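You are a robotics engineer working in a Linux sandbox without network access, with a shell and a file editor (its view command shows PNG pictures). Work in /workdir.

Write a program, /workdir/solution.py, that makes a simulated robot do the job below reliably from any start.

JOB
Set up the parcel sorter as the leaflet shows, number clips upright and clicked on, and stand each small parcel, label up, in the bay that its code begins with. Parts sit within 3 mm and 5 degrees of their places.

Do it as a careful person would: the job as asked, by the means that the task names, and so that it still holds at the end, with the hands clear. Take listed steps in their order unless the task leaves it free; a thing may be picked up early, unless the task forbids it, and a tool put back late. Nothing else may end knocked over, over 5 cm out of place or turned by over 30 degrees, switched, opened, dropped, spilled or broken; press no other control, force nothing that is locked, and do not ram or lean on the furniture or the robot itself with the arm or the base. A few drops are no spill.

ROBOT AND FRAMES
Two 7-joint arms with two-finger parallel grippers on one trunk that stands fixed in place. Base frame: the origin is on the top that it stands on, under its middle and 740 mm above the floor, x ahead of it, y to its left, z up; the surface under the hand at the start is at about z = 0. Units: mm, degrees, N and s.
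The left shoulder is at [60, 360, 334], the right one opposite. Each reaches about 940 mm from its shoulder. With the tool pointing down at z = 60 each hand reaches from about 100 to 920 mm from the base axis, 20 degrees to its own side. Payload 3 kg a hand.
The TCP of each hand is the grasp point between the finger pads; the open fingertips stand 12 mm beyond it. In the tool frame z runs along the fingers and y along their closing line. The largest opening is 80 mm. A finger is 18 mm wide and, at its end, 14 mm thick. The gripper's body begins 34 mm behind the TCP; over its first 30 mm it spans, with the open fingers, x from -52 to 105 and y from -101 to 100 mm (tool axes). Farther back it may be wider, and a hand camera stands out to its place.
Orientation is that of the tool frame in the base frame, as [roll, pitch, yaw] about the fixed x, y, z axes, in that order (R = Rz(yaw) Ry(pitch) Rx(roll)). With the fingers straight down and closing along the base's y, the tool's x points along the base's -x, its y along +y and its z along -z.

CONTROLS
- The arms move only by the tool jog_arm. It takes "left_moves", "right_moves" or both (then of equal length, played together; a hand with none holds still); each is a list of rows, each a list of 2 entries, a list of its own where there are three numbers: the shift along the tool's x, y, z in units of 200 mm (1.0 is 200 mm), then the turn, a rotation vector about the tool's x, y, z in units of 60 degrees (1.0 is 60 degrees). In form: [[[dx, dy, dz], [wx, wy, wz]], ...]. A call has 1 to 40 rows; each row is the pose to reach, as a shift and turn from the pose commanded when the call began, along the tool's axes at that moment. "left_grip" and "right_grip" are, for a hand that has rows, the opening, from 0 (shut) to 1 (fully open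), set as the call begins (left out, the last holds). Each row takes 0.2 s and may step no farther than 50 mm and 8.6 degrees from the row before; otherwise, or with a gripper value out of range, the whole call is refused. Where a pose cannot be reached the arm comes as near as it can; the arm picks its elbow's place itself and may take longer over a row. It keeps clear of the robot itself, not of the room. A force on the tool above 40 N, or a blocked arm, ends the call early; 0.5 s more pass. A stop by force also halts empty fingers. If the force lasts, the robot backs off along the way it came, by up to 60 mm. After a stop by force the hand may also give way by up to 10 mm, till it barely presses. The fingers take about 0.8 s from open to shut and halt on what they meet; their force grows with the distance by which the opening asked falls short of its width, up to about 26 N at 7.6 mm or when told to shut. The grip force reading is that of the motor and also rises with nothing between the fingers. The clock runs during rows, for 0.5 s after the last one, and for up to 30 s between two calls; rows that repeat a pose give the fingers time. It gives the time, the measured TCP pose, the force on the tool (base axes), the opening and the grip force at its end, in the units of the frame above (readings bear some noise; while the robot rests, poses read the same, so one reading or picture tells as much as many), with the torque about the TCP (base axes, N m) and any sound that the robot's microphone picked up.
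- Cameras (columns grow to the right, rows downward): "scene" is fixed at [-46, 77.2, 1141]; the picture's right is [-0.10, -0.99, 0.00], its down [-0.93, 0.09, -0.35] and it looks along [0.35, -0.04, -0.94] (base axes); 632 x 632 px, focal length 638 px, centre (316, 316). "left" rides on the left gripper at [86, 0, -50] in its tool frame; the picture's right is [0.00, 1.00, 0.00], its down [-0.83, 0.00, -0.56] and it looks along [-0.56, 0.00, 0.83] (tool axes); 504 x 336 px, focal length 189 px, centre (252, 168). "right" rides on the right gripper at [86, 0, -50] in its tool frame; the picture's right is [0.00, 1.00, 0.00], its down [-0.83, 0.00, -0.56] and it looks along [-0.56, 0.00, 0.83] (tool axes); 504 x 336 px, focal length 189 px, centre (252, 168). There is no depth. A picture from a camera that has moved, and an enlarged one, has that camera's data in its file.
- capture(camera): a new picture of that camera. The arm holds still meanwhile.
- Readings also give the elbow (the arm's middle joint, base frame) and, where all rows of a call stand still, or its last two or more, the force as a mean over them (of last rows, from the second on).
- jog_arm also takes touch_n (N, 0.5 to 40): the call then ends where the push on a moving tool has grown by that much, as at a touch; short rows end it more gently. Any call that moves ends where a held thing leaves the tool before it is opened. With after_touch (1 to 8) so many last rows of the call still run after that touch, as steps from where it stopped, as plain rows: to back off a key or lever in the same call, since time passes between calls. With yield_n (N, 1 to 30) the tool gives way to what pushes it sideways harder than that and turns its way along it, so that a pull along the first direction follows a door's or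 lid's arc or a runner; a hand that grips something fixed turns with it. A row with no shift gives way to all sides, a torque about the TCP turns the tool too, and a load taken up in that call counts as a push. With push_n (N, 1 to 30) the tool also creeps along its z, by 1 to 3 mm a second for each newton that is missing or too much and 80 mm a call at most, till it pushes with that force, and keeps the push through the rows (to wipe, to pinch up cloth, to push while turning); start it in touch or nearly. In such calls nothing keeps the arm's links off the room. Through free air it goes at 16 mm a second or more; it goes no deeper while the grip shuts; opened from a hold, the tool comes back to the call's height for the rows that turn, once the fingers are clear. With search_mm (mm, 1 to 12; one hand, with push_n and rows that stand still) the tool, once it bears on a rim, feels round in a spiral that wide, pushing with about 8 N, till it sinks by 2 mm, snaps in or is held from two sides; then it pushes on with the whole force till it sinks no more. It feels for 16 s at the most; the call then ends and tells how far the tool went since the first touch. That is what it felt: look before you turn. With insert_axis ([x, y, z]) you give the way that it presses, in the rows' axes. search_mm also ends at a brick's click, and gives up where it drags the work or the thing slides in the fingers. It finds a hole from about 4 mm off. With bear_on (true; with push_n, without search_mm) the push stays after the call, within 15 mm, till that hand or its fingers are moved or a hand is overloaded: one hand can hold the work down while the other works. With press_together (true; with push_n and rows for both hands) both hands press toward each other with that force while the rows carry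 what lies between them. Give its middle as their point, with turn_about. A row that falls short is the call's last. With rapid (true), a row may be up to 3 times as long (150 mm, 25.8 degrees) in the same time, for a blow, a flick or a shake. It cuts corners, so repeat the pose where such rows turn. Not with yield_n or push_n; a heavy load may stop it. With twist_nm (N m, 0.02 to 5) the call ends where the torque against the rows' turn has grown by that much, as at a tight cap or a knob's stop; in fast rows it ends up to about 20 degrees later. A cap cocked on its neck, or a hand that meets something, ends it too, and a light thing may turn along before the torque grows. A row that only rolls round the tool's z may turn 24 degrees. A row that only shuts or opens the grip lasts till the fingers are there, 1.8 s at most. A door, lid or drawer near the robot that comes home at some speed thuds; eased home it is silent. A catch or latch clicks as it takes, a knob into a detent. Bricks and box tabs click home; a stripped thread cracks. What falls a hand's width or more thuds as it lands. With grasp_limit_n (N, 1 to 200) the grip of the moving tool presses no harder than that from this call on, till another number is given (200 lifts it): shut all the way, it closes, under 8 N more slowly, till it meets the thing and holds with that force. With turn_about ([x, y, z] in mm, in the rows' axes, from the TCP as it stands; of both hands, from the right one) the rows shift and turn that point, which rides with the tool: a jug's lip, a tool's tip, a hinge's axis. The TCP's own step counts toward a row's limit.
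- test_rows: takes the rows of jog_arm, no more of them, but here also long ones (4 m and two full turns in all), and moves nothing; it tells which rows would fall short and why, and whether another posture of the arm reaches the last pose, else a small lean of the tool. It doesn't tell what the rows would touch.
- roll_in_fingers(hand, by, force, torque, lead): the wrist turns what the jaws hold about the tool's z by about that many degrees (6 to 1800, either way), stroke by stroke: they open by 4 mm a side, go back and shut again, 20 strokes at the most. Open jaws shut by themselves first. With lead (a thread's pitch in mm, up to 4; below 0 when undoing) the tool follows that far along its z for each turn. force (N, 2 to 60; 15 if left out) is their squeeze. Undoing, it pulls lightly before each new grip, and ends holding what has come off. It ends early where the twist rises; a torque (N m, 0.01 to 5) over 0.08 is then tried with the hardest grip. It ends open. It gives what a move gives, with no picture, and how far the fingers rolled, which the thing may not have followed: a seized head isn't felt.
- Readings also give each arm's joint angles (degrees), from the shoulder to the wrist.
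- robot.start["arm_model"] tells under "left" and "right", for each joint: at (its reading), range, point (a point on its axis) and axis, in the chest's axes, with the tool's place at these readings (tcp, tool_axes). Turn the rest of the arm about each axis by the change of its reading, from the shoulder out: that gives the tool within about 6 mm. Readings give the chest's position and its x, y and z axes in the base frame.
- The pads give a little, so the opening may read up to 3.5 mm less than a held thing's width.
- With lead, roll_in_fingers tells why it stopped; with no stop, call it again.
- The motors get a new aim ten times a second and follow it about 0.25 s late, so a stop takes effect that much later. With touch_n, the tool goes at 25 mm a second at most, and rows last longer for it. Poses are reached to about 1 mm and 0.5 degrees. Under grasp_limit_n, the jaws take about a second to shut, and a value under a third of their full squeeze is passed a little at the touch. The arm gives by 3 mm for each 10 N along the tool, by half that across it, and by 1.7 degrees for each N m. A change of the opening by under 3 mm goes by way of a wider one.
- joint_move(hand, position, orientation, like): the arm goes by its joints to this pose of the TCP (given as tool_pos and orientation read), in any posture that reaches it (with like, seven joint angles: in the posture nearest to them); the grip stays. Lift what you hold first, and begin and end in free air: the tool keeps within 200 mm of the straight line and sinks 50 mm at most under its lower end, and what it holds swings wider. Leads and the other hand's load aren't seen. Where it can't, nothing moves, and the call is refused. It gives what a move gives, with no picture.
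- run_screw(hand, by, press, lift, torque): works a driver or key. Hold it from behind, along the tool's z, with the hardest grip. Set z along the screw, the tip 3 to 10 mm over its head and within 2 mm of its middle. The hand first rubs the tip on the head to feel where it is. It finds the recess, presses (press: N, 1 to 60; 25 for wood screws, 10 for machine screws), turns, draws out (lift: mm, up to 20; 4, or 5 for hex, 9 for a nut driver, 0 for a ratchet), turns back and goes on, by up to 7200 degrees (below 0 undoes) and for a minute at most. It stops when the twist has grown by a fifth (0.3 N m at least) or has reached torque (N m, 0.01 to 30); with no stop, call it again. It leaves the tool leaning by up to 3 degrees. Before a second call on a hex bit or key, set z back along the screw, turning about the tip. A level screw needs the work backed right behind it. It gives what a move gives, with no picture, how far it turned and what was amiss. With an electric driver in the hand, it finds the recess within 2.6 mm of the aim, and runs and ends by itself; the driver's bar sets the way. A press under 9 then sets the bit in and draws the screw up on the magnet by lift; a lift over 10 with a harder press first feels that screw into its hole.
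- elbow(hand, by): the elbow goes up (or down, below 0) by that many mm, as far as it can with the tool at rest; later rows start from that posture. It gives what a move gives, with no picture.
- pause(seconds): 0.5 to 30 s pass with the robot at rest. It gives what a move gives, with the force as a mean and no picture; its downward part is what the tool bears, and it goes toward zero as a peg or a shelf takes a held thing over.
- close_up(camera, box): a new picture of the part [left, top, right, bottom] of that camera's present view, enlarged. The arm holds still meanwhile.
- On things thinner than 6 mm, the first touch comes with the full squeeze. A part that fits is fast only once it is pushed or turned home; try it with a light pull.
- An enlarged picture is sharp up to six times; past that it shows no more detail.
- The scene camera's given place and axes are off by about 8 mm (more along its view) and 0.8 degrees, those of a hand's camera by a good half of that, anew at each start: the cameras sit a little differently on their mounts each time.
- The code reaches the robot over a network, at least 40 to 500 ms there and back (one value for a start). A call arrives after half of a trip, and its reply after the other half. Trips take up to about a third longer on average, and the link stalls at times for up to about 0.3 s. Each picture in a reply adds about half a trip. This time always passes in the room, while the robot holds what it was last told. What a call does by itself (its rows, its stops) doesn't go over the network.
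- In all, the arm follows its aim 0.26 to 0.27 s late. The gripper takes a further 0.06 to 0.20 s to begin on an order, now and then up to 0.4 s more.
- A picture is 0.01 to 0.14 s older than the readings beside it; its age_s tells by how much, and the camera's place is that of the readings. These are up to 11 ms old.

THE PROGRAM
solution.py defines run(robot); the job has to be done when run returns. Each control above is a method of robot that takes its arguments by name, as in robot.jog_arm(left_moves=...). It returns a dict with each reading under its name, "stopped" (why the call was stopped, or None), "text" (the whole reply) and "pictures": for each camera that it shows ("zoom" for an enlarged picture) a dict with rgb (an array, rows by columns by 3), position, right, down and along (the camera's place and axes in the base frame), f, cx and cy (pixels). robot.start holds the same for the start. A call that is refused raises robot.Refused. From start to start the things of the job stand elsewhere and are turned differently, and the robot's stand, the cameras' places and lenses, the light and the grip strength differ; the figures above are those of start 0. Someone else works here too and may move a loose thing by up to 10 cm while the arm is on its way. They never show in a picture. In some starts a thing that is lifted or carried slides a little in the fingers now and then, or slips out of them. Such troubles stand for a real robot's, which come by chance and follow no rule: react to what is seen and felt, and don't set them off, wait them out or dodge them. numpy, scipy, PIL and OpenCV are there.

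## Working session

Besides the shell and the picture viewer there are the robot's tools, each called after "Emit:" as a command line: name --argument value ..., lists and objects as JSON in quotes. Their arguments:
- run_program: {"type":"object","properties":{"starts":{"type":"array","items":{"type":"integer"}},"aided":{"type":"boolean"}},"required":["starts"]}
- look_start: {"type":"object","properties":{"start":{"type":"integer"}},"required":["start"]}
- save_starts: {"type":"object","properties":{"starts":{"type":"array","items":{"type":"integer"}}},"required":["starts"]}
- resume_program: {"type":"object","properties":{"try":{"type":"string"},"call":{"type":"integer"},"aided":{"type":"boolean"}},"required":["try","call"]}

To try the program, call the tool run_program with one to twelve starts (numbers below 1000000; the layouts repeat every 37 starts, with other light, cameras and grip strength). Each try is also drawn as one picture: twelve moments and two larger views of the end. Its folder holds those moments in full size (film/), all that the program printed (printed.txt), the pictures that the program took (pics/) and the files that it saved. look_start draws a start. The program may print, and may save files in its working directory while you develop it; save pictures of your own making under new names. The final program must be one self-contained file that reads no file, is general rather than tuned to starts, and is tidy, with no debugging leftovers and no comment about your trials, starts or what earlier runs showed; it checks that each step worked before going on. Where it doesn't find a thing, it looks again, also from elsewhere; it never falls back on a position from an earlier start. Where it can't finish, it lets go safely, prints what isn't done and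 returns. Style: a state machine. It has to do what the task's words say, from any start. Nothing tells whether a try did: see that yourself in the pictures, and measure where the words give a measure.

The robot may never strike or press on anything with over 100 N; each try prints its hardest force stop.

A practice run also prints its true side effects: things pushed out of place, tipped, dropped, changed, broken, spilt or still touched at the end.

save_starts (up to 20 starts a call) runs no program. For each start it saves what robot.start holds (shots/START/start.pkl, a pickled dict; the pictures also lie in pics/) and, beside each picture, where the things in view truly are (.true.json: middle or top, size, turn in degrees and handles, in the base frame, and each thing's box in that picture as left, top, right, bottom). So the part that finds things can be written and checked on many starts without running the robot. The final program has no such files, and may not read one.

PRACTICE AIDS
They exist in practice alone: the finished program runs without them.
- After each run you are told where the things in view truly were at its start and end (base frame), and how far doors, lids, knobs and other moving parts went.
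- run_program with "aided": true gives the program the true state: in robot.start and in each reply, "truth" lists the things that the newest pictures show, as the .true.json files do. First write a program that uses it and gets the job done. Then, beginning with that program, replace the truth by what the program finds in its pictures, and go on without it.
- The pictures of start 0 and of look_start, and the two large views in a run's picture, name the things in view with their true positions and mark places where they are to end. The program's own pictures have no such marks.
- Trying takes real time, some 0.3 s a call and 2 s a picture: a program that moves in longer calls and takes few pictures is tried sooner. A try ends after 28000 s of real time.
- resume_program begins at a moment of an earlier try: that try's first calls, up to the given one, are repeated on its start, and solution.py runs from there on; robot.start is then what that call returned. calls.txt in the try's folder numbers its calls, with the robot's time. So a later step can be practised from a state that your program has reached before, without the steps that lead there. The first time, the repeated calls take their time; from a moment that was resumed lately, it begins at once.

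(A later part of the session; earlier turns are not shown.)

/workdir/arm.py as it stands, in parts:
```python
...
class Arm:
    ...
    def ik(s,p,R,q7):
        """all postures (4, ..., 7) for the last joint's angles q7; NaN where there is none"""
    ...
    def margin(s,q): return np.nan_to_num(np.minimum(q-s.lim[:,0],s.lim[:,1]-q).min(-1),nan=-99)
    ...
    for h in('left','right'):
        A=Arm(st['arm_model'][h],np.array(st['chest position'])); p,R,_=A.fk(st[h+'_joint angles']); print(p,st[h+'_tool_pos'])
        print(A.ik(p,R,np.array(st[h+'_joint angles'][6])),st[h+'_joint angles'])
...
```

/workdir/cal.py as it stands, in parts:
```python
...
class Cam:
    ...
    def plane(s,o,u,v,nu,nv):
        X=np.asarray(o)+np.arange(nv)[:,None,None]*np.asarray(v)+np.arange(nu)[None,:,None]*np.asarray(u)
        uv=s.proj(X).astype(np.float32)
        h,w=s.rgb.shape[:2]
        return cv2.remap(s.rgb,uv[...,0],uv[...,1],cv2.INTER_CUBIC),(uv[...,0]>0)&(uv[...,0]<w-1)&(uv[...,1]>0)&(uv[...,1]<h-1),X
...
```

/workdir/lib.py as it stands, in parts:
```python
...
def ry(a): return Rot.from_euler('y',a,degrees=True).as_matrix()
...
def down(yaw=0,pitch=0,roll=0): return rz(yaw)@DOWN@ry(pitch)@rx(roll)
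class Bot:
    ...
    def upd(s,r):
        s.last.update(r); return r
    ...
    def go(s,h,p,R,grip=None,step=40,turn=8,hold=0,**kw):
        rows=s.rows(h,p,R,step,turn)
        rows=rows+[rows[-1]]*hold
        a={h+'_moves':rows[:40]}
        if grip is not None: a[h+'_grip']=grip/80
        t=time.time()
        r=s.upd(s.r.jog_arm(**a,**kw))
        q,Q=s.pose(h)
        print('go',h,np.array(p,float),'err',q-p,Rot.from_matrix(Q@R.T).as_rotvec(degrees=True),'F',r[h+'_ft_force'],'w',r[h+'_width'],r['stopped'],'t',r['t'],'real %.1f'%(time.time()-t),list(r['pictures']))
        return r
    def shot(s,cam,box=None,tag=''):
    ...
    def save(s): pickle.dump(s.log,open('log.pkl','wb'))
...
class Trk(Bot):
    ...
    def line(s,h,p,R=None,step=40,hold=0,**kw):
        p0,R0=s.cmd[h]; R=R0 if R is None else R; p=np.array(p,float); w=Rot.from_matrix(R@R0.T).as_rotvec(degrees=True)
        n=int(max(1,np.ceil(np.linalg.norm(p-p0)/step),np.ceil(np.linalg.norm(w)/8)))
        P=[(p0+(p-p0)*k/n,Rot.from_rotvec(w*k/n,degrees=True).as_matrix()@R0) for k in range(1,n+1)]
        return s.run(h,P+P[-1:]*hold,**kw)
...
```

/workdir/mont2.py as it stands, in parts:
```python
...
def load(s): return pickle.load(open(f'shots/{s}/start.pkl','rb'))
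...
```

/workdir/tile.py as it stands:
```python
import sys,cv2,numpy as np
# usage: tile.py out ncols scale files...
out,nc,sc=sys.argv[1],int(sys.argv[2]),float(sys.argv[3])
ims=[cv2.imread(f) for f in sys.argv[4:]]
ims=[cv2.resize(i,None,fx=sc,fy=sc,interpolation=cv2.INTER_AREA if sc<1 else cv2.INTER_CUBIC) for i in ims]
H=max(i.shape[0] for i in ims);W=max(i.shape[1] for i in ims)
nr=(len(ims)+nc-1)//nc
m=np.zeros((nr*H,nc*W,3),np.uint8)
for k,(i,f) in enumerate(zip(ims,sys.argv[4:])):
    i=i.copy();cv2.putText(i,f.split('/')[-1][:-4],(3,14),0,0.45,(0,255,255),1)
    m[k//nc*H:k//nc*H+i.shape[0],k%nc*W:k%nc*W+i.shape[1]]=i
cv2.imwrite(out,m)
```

Emit:
run_program --starts '[53]'

```text
start 53: the program ran to its end; ended at 20 s after 13 calls; force stops 0; side effects: none; picture: runs/009_start53/film.png
truly, at the start (base frame, mm): short divider middle [296.0, 352.0, 22.0], turned 0.0 degrees; short divider middle [296.0, 314.0, 22.0], turned 0.0 degrees; short divider middle [296.0, 276.0, 22.0], turned 0.0 degrees; short divider middle [296.0, 238.0, 22.0], turned 0.0 degrees; long divider middle [466.0, 5.0, 22.0], turned -90.0 degrees; small parcel middle [423.0, -437.0, 31.0], turned -30.0 degrees; small parcel middle [540.0, -376.0, 36.0], turned -149.0 degrees; small parcel middle [137.0, -199.0, 28.0], turned 21.0 degrees; small parcel middle [465.0, -271.0, 34.0], turned 23.0 degrees; small parcel middle [359.0, -266.0, 29.0], turned -107.0 degrees; small parcel middle [216.0, -375.0, 38.0], turned 110.0 degrees; number clip middle [572.0, 412.0, 10.0], turned -174.0 degrees; number clip middle [440.0, 243.0, 10.0], turned 38.0 degrees; number clip middle [178.0, 10.0, 10.0], turned 134.0 degrees; number clip middle [587.0, 310.0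, 10.0], turned 59.0 degrees; number clip middle [521.0, 364.0, 10.0], turned -155.0 degrees
truly, at the end (base frame, mm): short divider middle [296.0, 352.0, 22.0], turned 0.0 degrees; short divider middle [296.0, 314.0, 22.0], turned 0.0 degrees; short divider middle [296.0, 276.0, 22.0], turned 0.0 degrees; short divider middle [296.0, 238.0, 22.0], turned 0.0 degrees; long divider middle [466.0, 5.0, 22.0], turned -90.0 degrees; small parcel middle [423.0, -437.0, 31.0], turned -30.0 degrees; small parcel middle [540.0, -376.0, 36.0], turned -149.0 degrees; small parcel middle [137.0, -199.0, 28.0], turned 21.0 degrees; small parcel middle [465.0, -271.0, 34.0], turned 23.0 degrees; small parcel middle [359.0, -266.0, 29.0], turned -107.0 degrees; small parcel middle [216.0, -375.0, 38.0], turned 110.0 degrees; number clip middle [572.0, 412.0, 10.0], turned -174.0 degrees; number clip middle [440.0, 243.0, 10.0], turned 38.0 degrees; number clip middle [178.0, 10.0, 10.0], turned 134.0 degrees; number clip middle [587.0, 310.0, 10.0], turned 59.0 degrees; number clip middle [521.0, 364.0, 10.0], turned -155.0 degrees
JM [ 450. -360.  300.] want [ -2. -26.   2. 150.   1.  56.  -1.] got [-2.2, -25.6, 2.0, 149.8, 1.1, 55.8, -0.8] err [-0.4 -0.5 -0.2] [ 0.  -0.  -0.1] t 2.0 real 1.9 None | 
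JM [ 450. -360.  300.] want [ -2. -26.   2. 150.   1.  56. -91.] got [-2.1, -25.6, 2.0, 149.8, 1.3, 55.8, -90.9] err [-0.2  0.   0.1] [ 0.2 -0.  -0.1] t 4.9 real 2.9 None | 
JM [ 100. -700.  300.] want [-83. -35.  -1. 157.  -0.  58.   7.] got [-81.0, -35.3, -2.2, 157.1, -1.7, 58.3, 8.2] err [ 0.3 -0.2  0.3] [ 0.   0.2 -0.1] t 8.1 real 3.4 None | 
R 210 -90
JM [  60. -570.  100.] want [  18.  -10.  -98.  161.  150.  -20. -141.] got [17.7, -10.1, -97.3, 161.2, 149.8, -20.1, -140.9] err [0.1 0.  0.1] [-0.  -0.  -0.2] t 13.6 real 7.0 None | 
  TEST {'stopped': None, 'text': 'right hand would fall short: row 4 (row 4: joint 3 at its end (1 is at the shoulder); short by 16.0 mm and 0.0 degrees; another posture of the arm reaches the last pose)', 'right hand would fall short': 'row 4 (row 4: joint 3 at its end (1 is at the shoulder); short by 16.0 mm and 0.0 degrees; another posture of the arm reaches the last pose)'}
run right 4 [  60. -570.   20.] at [  58.7 -572.2   19.2] [ 0.4 -0.  -0.1] F [0.1, 0.4, 0.3] None M [-0.01, -0.01, 0.0] w 80.1 {} t 16.4 real 3.2
     q [40.4, -35.7, -120.7, 173.6, 68.4, -32.6, -60.2] 
shot scene None real 1.5 (632, 632, 3)
  TEST {'stopped': None, 'text': 'every row is in reach', 'every row is in reach': ''}
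run right 5 [  60. -570.  140.] at [  59.1 -569.9  138.7] [ 0.   0.2 -0.1] F [0.3, 0.3, 0.8] None M [0.0, -0.03, -0.02] w 80.1 {} t 18.3 real 1.8
     q [-6.6, -23.2, -68.7, 163.7, 136.9, -32.8, -125.4] 
  TEST {'stopped': None, 'text': 'every row is in reach', 'every row is in reach': ''}
run right 2 [  60. -570.  100.] at [  60.6 -570.1   99.8] [ 0.2  0.1 -0.2] F [-0.2, 0.6, 0.2] None M [-0.03, -0.03, 0.01] w 80.1 {} t 19.5 real 1.2
     q [13.4, -16.3, -88.9, 163.9, 134.3, -23.1, -121.9] 
R 170 -90
REFUSED [  60. -530.  100.] [ -15.   -7.  -65.  167.  156.  -17. -147.] it found no way there; nothing moved
R 130 -90
none
R 130 90
none
R 170 0
none
R 170 -45
REFUSED [  60. -530.  100.] [ -15.   -7.  -65.  167.  157.  -17. -193.] it found no way there; nothing moved
```

```bash
cd /workdir; cat > solution.py <<'E'
import sys,os; sys.path.insert(0,'/workdir')
from lib import *
from arm import *
def run(robot):
    b=Trk(robot); st=robot.start
    D=[t for t in st['truth'] if t['name']=='long divider'][0]['centre']; y0=D[1]
    h='right' if y0<0 else 'left'; o='left' if h=='right' else 'right'
    AA={k:Arm(st['arm_model'][k],np.array(st['chest position'])) for k in(h,o)}
    def jm(h,p,R):
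        A=AA[h]; p=np.array(p,float)
        q=A.ik(p,R,np.arange(-205,120,2.)).reshape(-1,7); q=q[(A.margin(q)>5)&(np.abs(q[:,2])<100)]; q=q[np.argmin(np.abs(q[:,2])+np.abs(q[:,4]))]
        r=b.upd(robot.joint_move(hand=h,position=list(map(float,p)),orientation=Rot.from_matrix(R).as_euler('xyz',degrees=True).tolist(),like=q.tolist())); b.cmd[h]=(p,R)
    def tr(p,names=('sorter leaflet','long divider')): print('   TRUTH',[(t['name'],t['centre'],t['yaw'],t['tilt']) for t in p['truth'] if t['name'] in names])
    jm(o,[250,690*(1 if o=='left' else -1),420],down(60*(1 if o=='left' else -1)))
    jm(h,[400,y0,330],down(0)); tr(b.shot(h))
    yaw=-90 if h=='left' else 90; sg=-1 if h=='left' else 1
    jm(h,[430,y0-sg*250,200],down(yaw,-20)); tr(b.shot(h))
    jm(h,[300,-sg*120,330],down(150*sg,-35)); tr(b.shot(h)); b.shot('scene')
    jm(h,[400,y0,250],down(yaw))
    for roll in(12,6,0):
        print('ROLL',roll)
        R=ry(-roll)@down(yaw)
        jm(h,[466,y0,130],R); b.line(h,[466,y0,130],grip=24); tr(b.shot(h))
        b.line(h,[466,y0,75]); b.line(h,[466,y0,40],step=5,touch_n=3); b.line(h,b.cmd[h][0],hold=2); tr(b.shot(h))
        r=b.line(h,b.cmd[h][0],grip=0,hold=2); tr(b.shot(h))
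        r=b.line(h,[466,y0,70],step=5); tr(b.shot(h))
        r=b.line(h,[466,y0,70],down(yaw)); tr(b.shot(h))
        r=b.line(h,[466,y0,54],down(yaw)); r=b.line(h,[466,y0,44],step=3,touch_n=5)
        r=b.line(h,b.cmd[h][0],grip=24); b.line(h,[466,y0,130]); tr(b.shot(h))
    b.save()
E
```

```text
(no output)
```

Emit:
run_program --starts '[42]' --aided true

```text
start 42: the program ran to its end; ended at 87 s after 63 calls; force stops 0; side effects: none; picture: runs/010_start42/film.png
truly, at the start (base frame, mm): short divider middle [296.0, 2.0, 22.0], turned 0.0 degrees; short divider middle [296.0, -36.0, 22.0], turned 0.0 degrees; short divider middle [296.0, -74.0, 22.0], turned 0.0 degrees; short divider middle [296.0, -112.0, 22.0], turned 0.0 degrees; long divider middle [466.0, -345.0, 22.0], turned -90.0 degrees; small parcel middle [269.0, -853.0, 31.0], turned 87.0 degrees; small parcel middle [530.0, -702.0, 36.0], turned -16.0 degrees; small parcel middle [397.0, -683.0, 34.0], turned 18.0 degrees; small parcel middle [326.0, -575.0, 29.0], turned 41.0 degrees; small parcel middle [30.0, -705.0, 38.0], turned 145.0 degrees; number clip middle [584.0, -86.0, 10.0], turned -124.0 degrees; number clip middle [437.0, 152.0, 10.0], turned -10.0 degrees; number clip middle [421.0, -124.0, 10.0], turned -31.0 degrees; number clip middle [526.0, -103.0, 10.0], turned 70.0 degrees; number clip middle [427.0, -366.0, 10.0], turned 111.0 degrees; number clip middle [473.0, -52.0, 10.0], turned -115.0 degrees
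truly, at the end (base frame, mm): short divider middle [296.0, 2.0, 22.0], turned 0.0 degrees; short divider middle [296.0, -36.0, 22.0], turned 0.0 degrees; short divider middle [296.0, -74.0, 22.0], turned 0.0 degrees; short divider middle [296.0, -112.0, 22.0], turned 0.0 degrees; long divider middle [466.0, -344.0, 22.0], turned -90.0 degrees; small parcel middle [269.0, -853.0, 31.0], turned 87.0 degrees; small parcel middle [530.0, -702.0, 36.0], turned -16.0 degrees; small parcel middle [397.0, -683.0, 34.0], turned 18.0 degrees; small parcel middle [326.0, -575.0, 29.0], turned 41.0 degrees; small parcel middle [30.0, -705.0, 38.0], turned 145.0 degrees; number clip middle [584.0, -86.0, 10.0], turned -124.0 degrees; number clip middle [437.0, 152.0, 10.0], turned -10.0 degrees; number clip middle [421.0, -124.0, 10.0], turned -31.0 degrees; number clip middle [526.0, -103.0, 10.0], turned 70.0 degrees; number clip middle [427.0, -366.0, 10.0], turned 111.0 degrees; number clip middle [473.0, -52.0, 10.0], turned -115.0 degrees
[0.5, -0.3, 0.3] None M [-0.01, 0.05, 0.0] w 24.3 {} t 69.4 real 1.2
run right 7 [ 466. -345.   40.] at [ 466.  -344.6   43.2] [0.1 0.1 0.1] F [-0.7, 0.0, 0.3] None M [0.02, 0.03, -0.01] w 24.3 {'touch_n': 3} t 71.9 real 2.1
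      stopped in row 7 (right hand): the force on the tool changed by as much as was asked; the commanded pose now lies on the row's line, as far along as the tool got {'stopped in row 7 (right hand)': "the force on the tool changed by as much as was asked; the commanded pose now lies on the row's line, as far along as the tool got"}
run right 3 [ 466.  -344.6   43.2] at [ 465.9 -344.7   43.1] [0.1 0.2 0. ] F [1.0, 0.7, 0.5] [0.01, -0.05, -0.02] M [-0.03, 0.01, 0.0] w 24.3 {} t 73.4 real 1.6
shot right None real 1.1 (336, 504, 3)
   TRUTH [('long divider', [466.0, -343.0, 22.0], -90.0, 0), ('sorter leaflet', [616.0, -369.0, 133.0], -95.0, 0)]
run right 3 [ 466.  -344.6   43.2] at [ 465.9 -344.7   43.1] [0.1 0.2 0. ] F [0.5, -0.1, 0.4] [-0.18, -0.1, 0.24] M [0.0, 0.03, -0.03] w 4.1 {} t 75.9 real 2.1
shot right None real 1.3 (336, 504, 3)
   TRUTH [('long divider', [466.0, -343.0, 22.0], -90.0, 1), ('sorter leaflet', [616.0, -369.0, 133.0], -95.0, 0)]
run right 6 [ 466. -345.   70.] at [ 465.9 -345.5   69.9] [0.1 0.2 0.1] F [-0.3, 0.2, 0.0] None M [-0.01, 0.01, 0.0] w 4.1 {} t 78.5 real 2.9
shot right None real 1.5 (336, 504, 3)
   TRUTH [('long divider', [466.0, -344.0, 49.0], -90.0, 1), ('sorter leaflet', [616.0, -369.0, 133.0], -95.0, 0)]
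run right 1 [ 466. -345.   70.] at [ 466.  -345.5   69.9] [0.1 0.2 0. ] F [0.0, 0.4, -0.1] [0.04, 0.12, -0.58] M [-0.01, -0.02, 0.0] w 4.1 {} t 80.2 real 1.9
shot right None real 1.3 (336, 504, 3)
   TRUTH [('long divider', [466.0, -344.0, 49.0], -90.0, 0), ('sorter leaflet', [616.0, -369.0, 133.0], -95.0, 0)]
run right 1 [ 466. -345.   54.] at [ 465.9 -346.7   53.8] [0.1 0.1 0. ] F [0.3, 0.0, -0.8] None M [0.01, 0.04, -0.01] w 4.1 {} t 81.9 real 1.8
run right 4 [ 466. -345.   44.] at [ 465.3 -346.1   44.6] [0.1 0.1 0. ] F [0.5, 0.6, -1.1] None M [0.02, 0.06, -0.03] w 4.1 {'touch_n': 5} t 83.6 real 2.0
run right 1 [ 466. -345.   44.] at [ 465.3 -346.1   44.7] [0.1 0.2 0.1] F [-0.3, 0.3, -0.9] [-0.04, -0.2, -0.51] M [0.0, 0.0, 0.02] w 24.2 {} t 84.9 real 1.5
run right 3 [ 466. -345.  130.] at [ 465.3 -345.7  130.3] [0.1 0.1 0.1] F [0.1, 0.9, -0.2] None M [-0.02, -0.01, -0.01] w 24.2 {} t 86.5 real 2.0
shot right None real 1.2 (336, 504, 3)
   TRUTH [('long divider', [466.0, -344.0, 22.0], -90.0, 0)]
```

```bash
cd /workdir; grep -v "^shot\|stopped in row" runs/010_start42/printed.txt | cut -c1-170 | head -42; cd runs/010_start42/pics; ls *.png | tr '\n' ' '; python3 /workdir/tile.py /workdir/v/a.png 3 1 $(ls *.png | sed -n '4,12p')
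```

```text
   TRUTH [('long divider', [466.0, -345.0, 22.0], -90.0, 0)]
   TRUTH [('long divider', [466.0, -345.0, 22.0], -90.0, 0)]
   TRUTH [('long divider', [466.0, -345.0, 22.0], -90.0, 0)]
ROLL 12
run right 1 [ 466. -345.  130.] at [ 466.3 -344.6  130.1] [-0.  -0.1  0. ] F [0.1, -0.4, -0.1] [-0.15, -0.06, -0.03] M [0.02, 0.0, -0.02] w 23.3 {} t 22.4 real 1.6
   TRUTH [('long divider', [466.0, -345.0, 22.0], -90.0, 0), ('sorter leaflet', [607.0, -368.0, 133.0], -95.0, 0)]
run right 2 [ 466. -345.   75.] at [ 465.7 -345.3   74.5] [-0.  -0.1  0. ] F [0.5, 0.7, 0.5] None M [0.01, 0.0, -0.02] w 23.3 {} t 24.3 real 1.6
run right 7 [ 466. -345.   40.] at [ 466.3 -345.6   40.5] [-0.  -0.1  0. ] F [0.1, 0.3, -0.2] None M [0.02, -0.01, -0.01] w 23.3 {'touch_n': 3} t 26.6 real 2.3
run right 3 [ 466. -345.   40.] at [ 466.2 -345.5   40.6] [-0.  -0.1  0. ] F [-0.2, -0.2, 0.5] [-0.14, 0.05, 0.09] M [0.0, -0.02, -0.01] w 23.3 {} t 28.1 real 1.5
   TRUTH [('long divider', [466.0, -345.0, 22.0], -90.0, 0), ('sorter leaflet', [607.0, -368.0, 133.0], -95.0, 0)]
run right 3 [ 466. -345.   40.] at [ 462.1 -345.5   39.8] [-0.1  1.   0.1] F [-12.7, 1.6, 3.7] [-9.1, -0.42, 3.34] M [-0.07, 0.37, -0.2] w 4.5 {} t 30.3 real 2.9
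   TRUTH [('long divider', [465.0, -345.0, 22.0], -90.0, 8), ('sorter leaflet', [607.0, -368.0, 133.0], -95.0, 0)]
run right 6 [ 466. -345.   70.] at [ 464.9 -345.4   68. ] [-0.  -0.1  0. ] F [-0.1, -0.6, 0.5] None M [0.0, 0.04, 0.0] w 0.0 {} t 33.2 real 3.5
   TRUTH [('long divider', [466.0, -344.0, 22.0], -90.0, 0), ('sorter leaflet', [607.0, -368.0, 133.0], -95.0, 0)]
run right 2 [ 466. -345.   70.] at [ 465.6 -345.3   70.1] [-0.2  0.1 -0.1] F [-0.5, -1.2, 0.5] None M [0.06, -0.01, -0.01] w 0.0 {} t 35.0 real 1.9
   TRUTH [('long divider', [466.0, -344.0, 22.0], -90.0, 0), ('sorter leaflet', [607.0, -368.0, 133.0], -95.0, 0)]
run right 1 [ 466. -345.   54.] at [ 466.  -344.9   54.1] [-0.1 -0.1 -0.1] F [-1.2, -0.3, 0.2] None M [0.01, 0.04, 0.0] w 0.0 {} t 36.7 real 1.4
run right 4 [ 466. -345.   44.] at [ 465.9 -345.1   52.3] [-0.1 -0.4  0. ] F [0.5, 0.4, 0.4] None M [0.0, 0.0, 0.01] w 0.0 {'touch_n': 5} t 38.2 real 2.0
run right 1 [ 465.9 -345.1   52.3] at [ 465.9 -345.1   52.3] [-0.1 -0.4 -0.1] F [-0.9, -0.6, -0.5] [0.08, -0.06, 0.33] M [0.0, 0.01, 0.0] w 24.2 {} t 39.5 real 1.5
run right 2 [ 466. -345.  130.] at [ 467.4 -343.9  130.6] [ 0.1 -0.2 -0. ] F [0.2, -0.3, -0.8] None M [0.05, 0.04, -0.01] w 24.2 {} t 40.8 real 2.1
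   TRUTH [('long divider', [466.0, -344.0, 22.0], -90.0, 0)]
ROLL 6
run right 1 [ 466. -345.  130.] at [ 466.3 -345.1  130.1] [-0.2 -0.2  0. ] F [0.2, 0.3, 0.3] [-0.16, 0.24, 0.0] M [-0.05, 0.01, 0.0] w 24.2 {} t 43.8 real 1.2
   TRUTH [('long divider', [466.0, -344.0, 22.0], -90.0, 0), ('sorter leaflet', [610.0, -368.0, 133.0], -95.0, 0)]
run right 2 [ 466. -345.   75.] at [ 465.5 -345.    75.1] [-0.2 -0.1  0.1] F [0.1, 0.1, -0.4] None M [0.02, 0.03, -0.01] w 24.2 {} t 45.7 real 1.5
run right 7 [ 466. -345.   40.] at [ 466.4 -346.    40. ] [-0.2 -0.1  0. ] F [0.3, -0.2, 0.7] None M [0.0, 0.02, 0.0] w 24.2 {'touch_n': 3} t 48.1 real 3.4
run right 3 [ 466. -345.   40.] at [ 466.5 -346.    40.1] [-0.2 -0.2  0. ] F [-0.6, -0.3, -0.3] [0.0, -0.22, -0.24] M [0.01, 0.04, -0.03] w 24.2 {} t 49.6 real 1.6
   TRUTH [('long divider', [466.0, -344.0, 22.0], -90.0, 0), ('sorter leaflet', [610.0, -368.0, 133.0], -95.0, 0)]
run right 3 [ 466. -345.   40.] at [ 464.6 -345.8   40.2] [-0.2  0.3 -0. ] F [-5.3, -0.2, 2.8] [-3.69, 0.1, 2.35] M [0.03, 0.17, 0.02] w 4.3 {} t 51.9 real 2.7
   TRUTH [('long divider', [466.0, -344.0, 22.0], -90.0, 3), ('sorter leaflet', [610.0, -368.0, 133.0], -95.0, 0)]
run right 6 [ 466. -345.   70.] at [ 465.5 -344.7   69.4] [-0.1 -0.2  0. ] F [0.0, -0.1, 0.1] None M [0.0, 0.03, 0.03] w 4.2 {} t 54.6 real 3.9
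   TRUTH [('long divider', [467.0, -344.0, 51.0], -90.0, 5), ('sorter leaflet', [610.0, -368.0, 133.0], -95.0, 0)]
run right 1 [ 466. -345.   70.] at [ 465.3 -344.9   69.4] [0.1 0.3 0. ] F [0.7, 0.4, -0.4] None M [0.0, 0.01, 0.0] w 4.2 {} t 56.3 real 1.8
   TRUTH [('long divider', [465.0, -343.0, 51.0], -90.0, 1), ('sorter leaflet', [610.0, -368.0, 133.0], -95.0, 0)]
run right 1 [ 466. -345.   54.] at [ 465.4 -345.3   53.4] [0.1 0.1 0. ] F [0.1, -0.2, 0.7] None M [0.01, 0.01, -0.02] w 4.2 {} t 57.9 real 1.9
run right 4 [ 466. -345.   44.] at [ 466.  -344.    43.4] [0.1 0.1 0.1] F [0.0, 0.0, -0.1] None M [0.01, -0.07, -0.02] w 4.1 {'touch_n': 5} t 59.6 real 3.4
run right 1 [ 466. -345.   44.] at [ 466.2 -344.    43.4] [0.1 0.1 0.1] F [0.4, 0.1, 0.3] [-0.1, -0.19, -0.24] M [0.02, 0.0, 0.01] w 24.3 {} t 61.1 real 2.0
run right 3 [ 466. -345.  130.] at [ 465.5 -344.1  129.1] [0.1 0.1 0. ] F [0.4, 0.6, -1.1] None M [0.0, 0.01, 0.0] w 24.3 {} t 62.7 real 1.7
   TRUTH [('long divider', [466.0, -343.0, 22.0], -90.0, 0)]
ROLL 0
run right 1 [ 466. -345.  130.] at [ 466.1 -345.   129.9] [0.1 0.2 0.1] F [0.5, -0.8, -0.6] [0.07, -0.31, 0.06] M [0.01, -0.02, 0.01] w 24.3 {} t 67.5 real 1.3
   TRUTH [('long divider', [466.0, -343.0, 22.0], -90.0, 0)]
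000_left.png 000_right.png 000_scene.png 004_right.png 006_right.png 009_right.png 010_scene.png 015_right.png 020_right.png 022_right.png 024_right.png 027_right.png 033_right.png 036_right.png 041_right.png 044_right.png 046_right.png 048_right.png 054_right.png 058_right.png 063_right.png 065_right.png 068_right.png 070_right.png 076_right.png 
```

View /workdir/v/a.png

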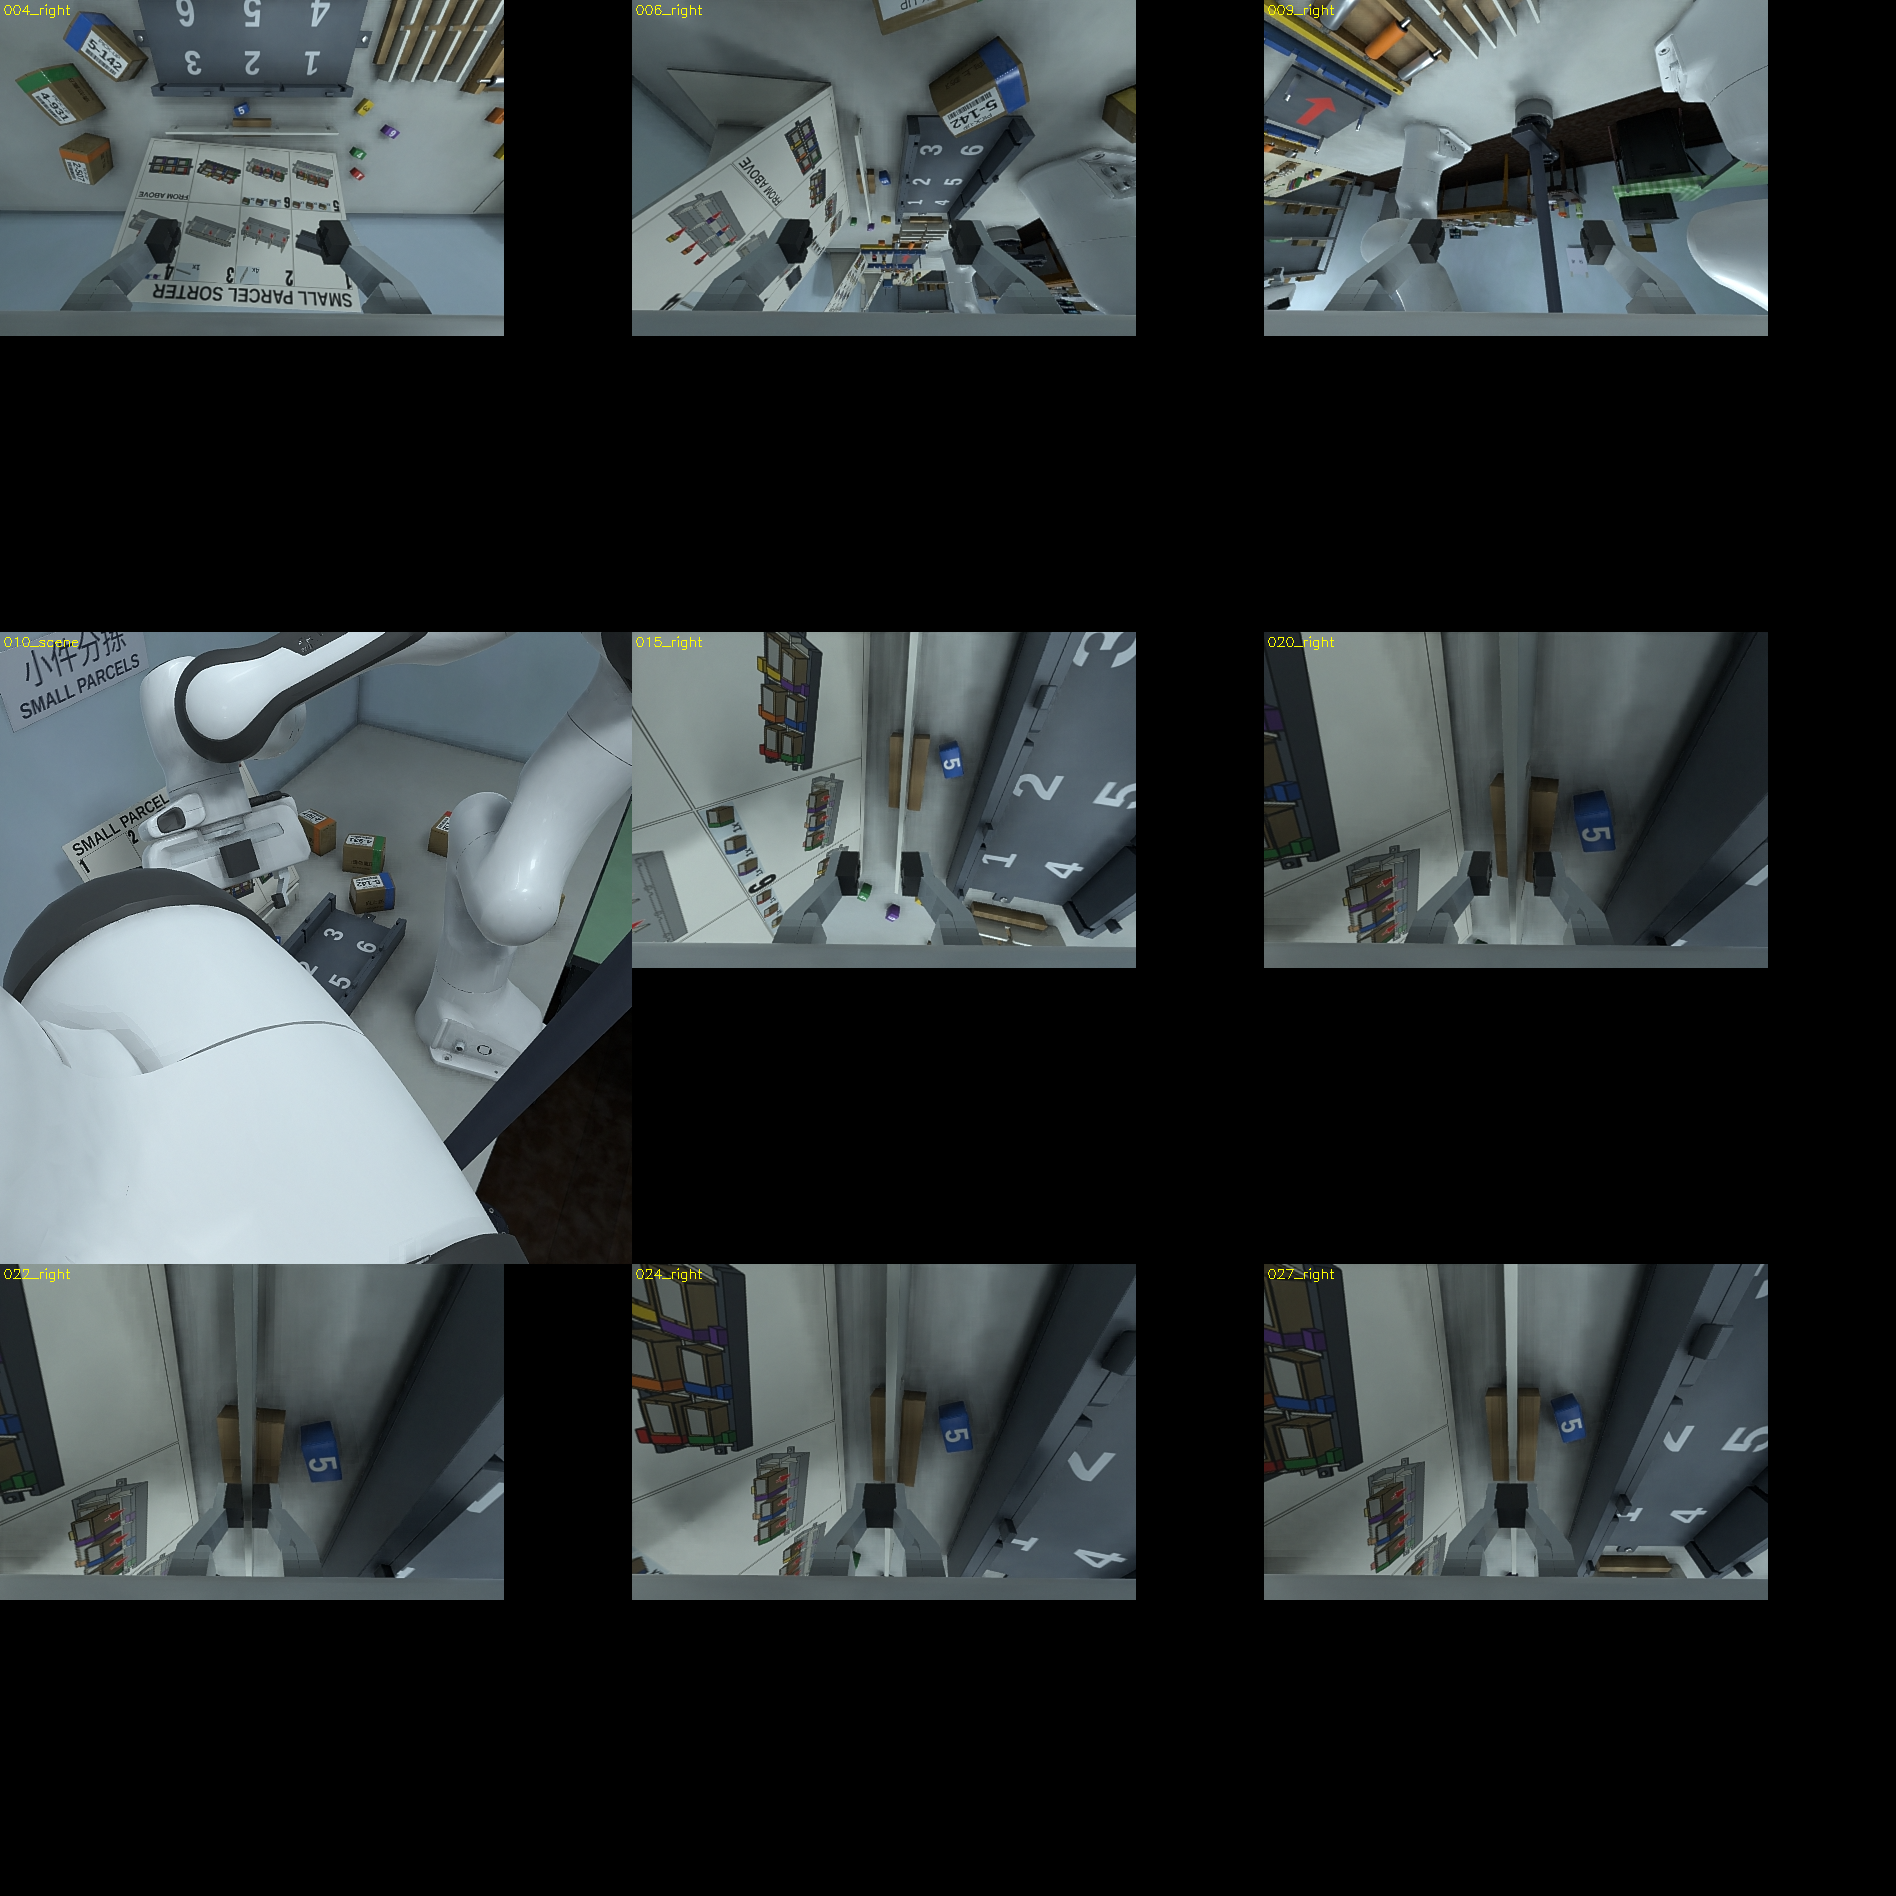

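```bash
cd /workdir; cat > t.py <<'E'
from cal import *
L=pickle.load(open('runs/010_start42/log.pkl','rb'))
c=Cam(L[2]); print(c.p)
ims=[]
def sheet(c):
    im,ok,X=c.plane([250,0,500],[-1,0,0],[0,0,-1],450,550); im=np.clip(im*2.0,0,255).astype(np.uint8); im[~ok]=0
    for x in range(-200,251,50): cv2.line(im,(250-x,0),(250-x,550),(255,0,0)); cv2.putText(im,str(x),(250-x,12),0,.35,(255,255,0))
    for z in range(0,501,50): cv2.line(im,(0,500-z),(450,500-z),(255,0,0)); cv2.putText(im,str(z),(0,500-z),0,.35,(255,255,0))
    return im
for st in (5,10,3):
    s=pickle.load(open(f'shots/{st}/start.pkl','rb')); k=Cam(s['pictures']['scene']); print(k.p); ims.append(sheet(k))
ims.append(sheet(Cam(L[3]))); print(Cam(L[3]).p)
z=cv2.resize(np.clip(L[2]['rgb'][60:240,190:350]*2.,0,255).astype(np.uint8),(490,550),interpolation=cv2.INTER_CUBIC)
cv2.imwrite('v/a.png',np.hstack(ims[:2]+[z])[...,::-1])
P=np.array([[pickle.load(open(f'shots/{st}/start.pkl','rb'))[h+'_tool_pos'] for h in('left','right')] for st in range(37)])
print(P.min(0),P.max(0))
E
python3 t.py
```

```text
[ 386.2 -170.3  321.1]
[-138.9  139.8  958.7]
[  79.1 1311.7  435.3]
[-43.4 702.  800.7]
[-67.4 344.7 820.4]
[[ 279.1  -91.5  258.1]
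 [  68.8 -779.7  240.6]] [[603.  570.1 366.1]
 [694.5 104.  364.1]]
```

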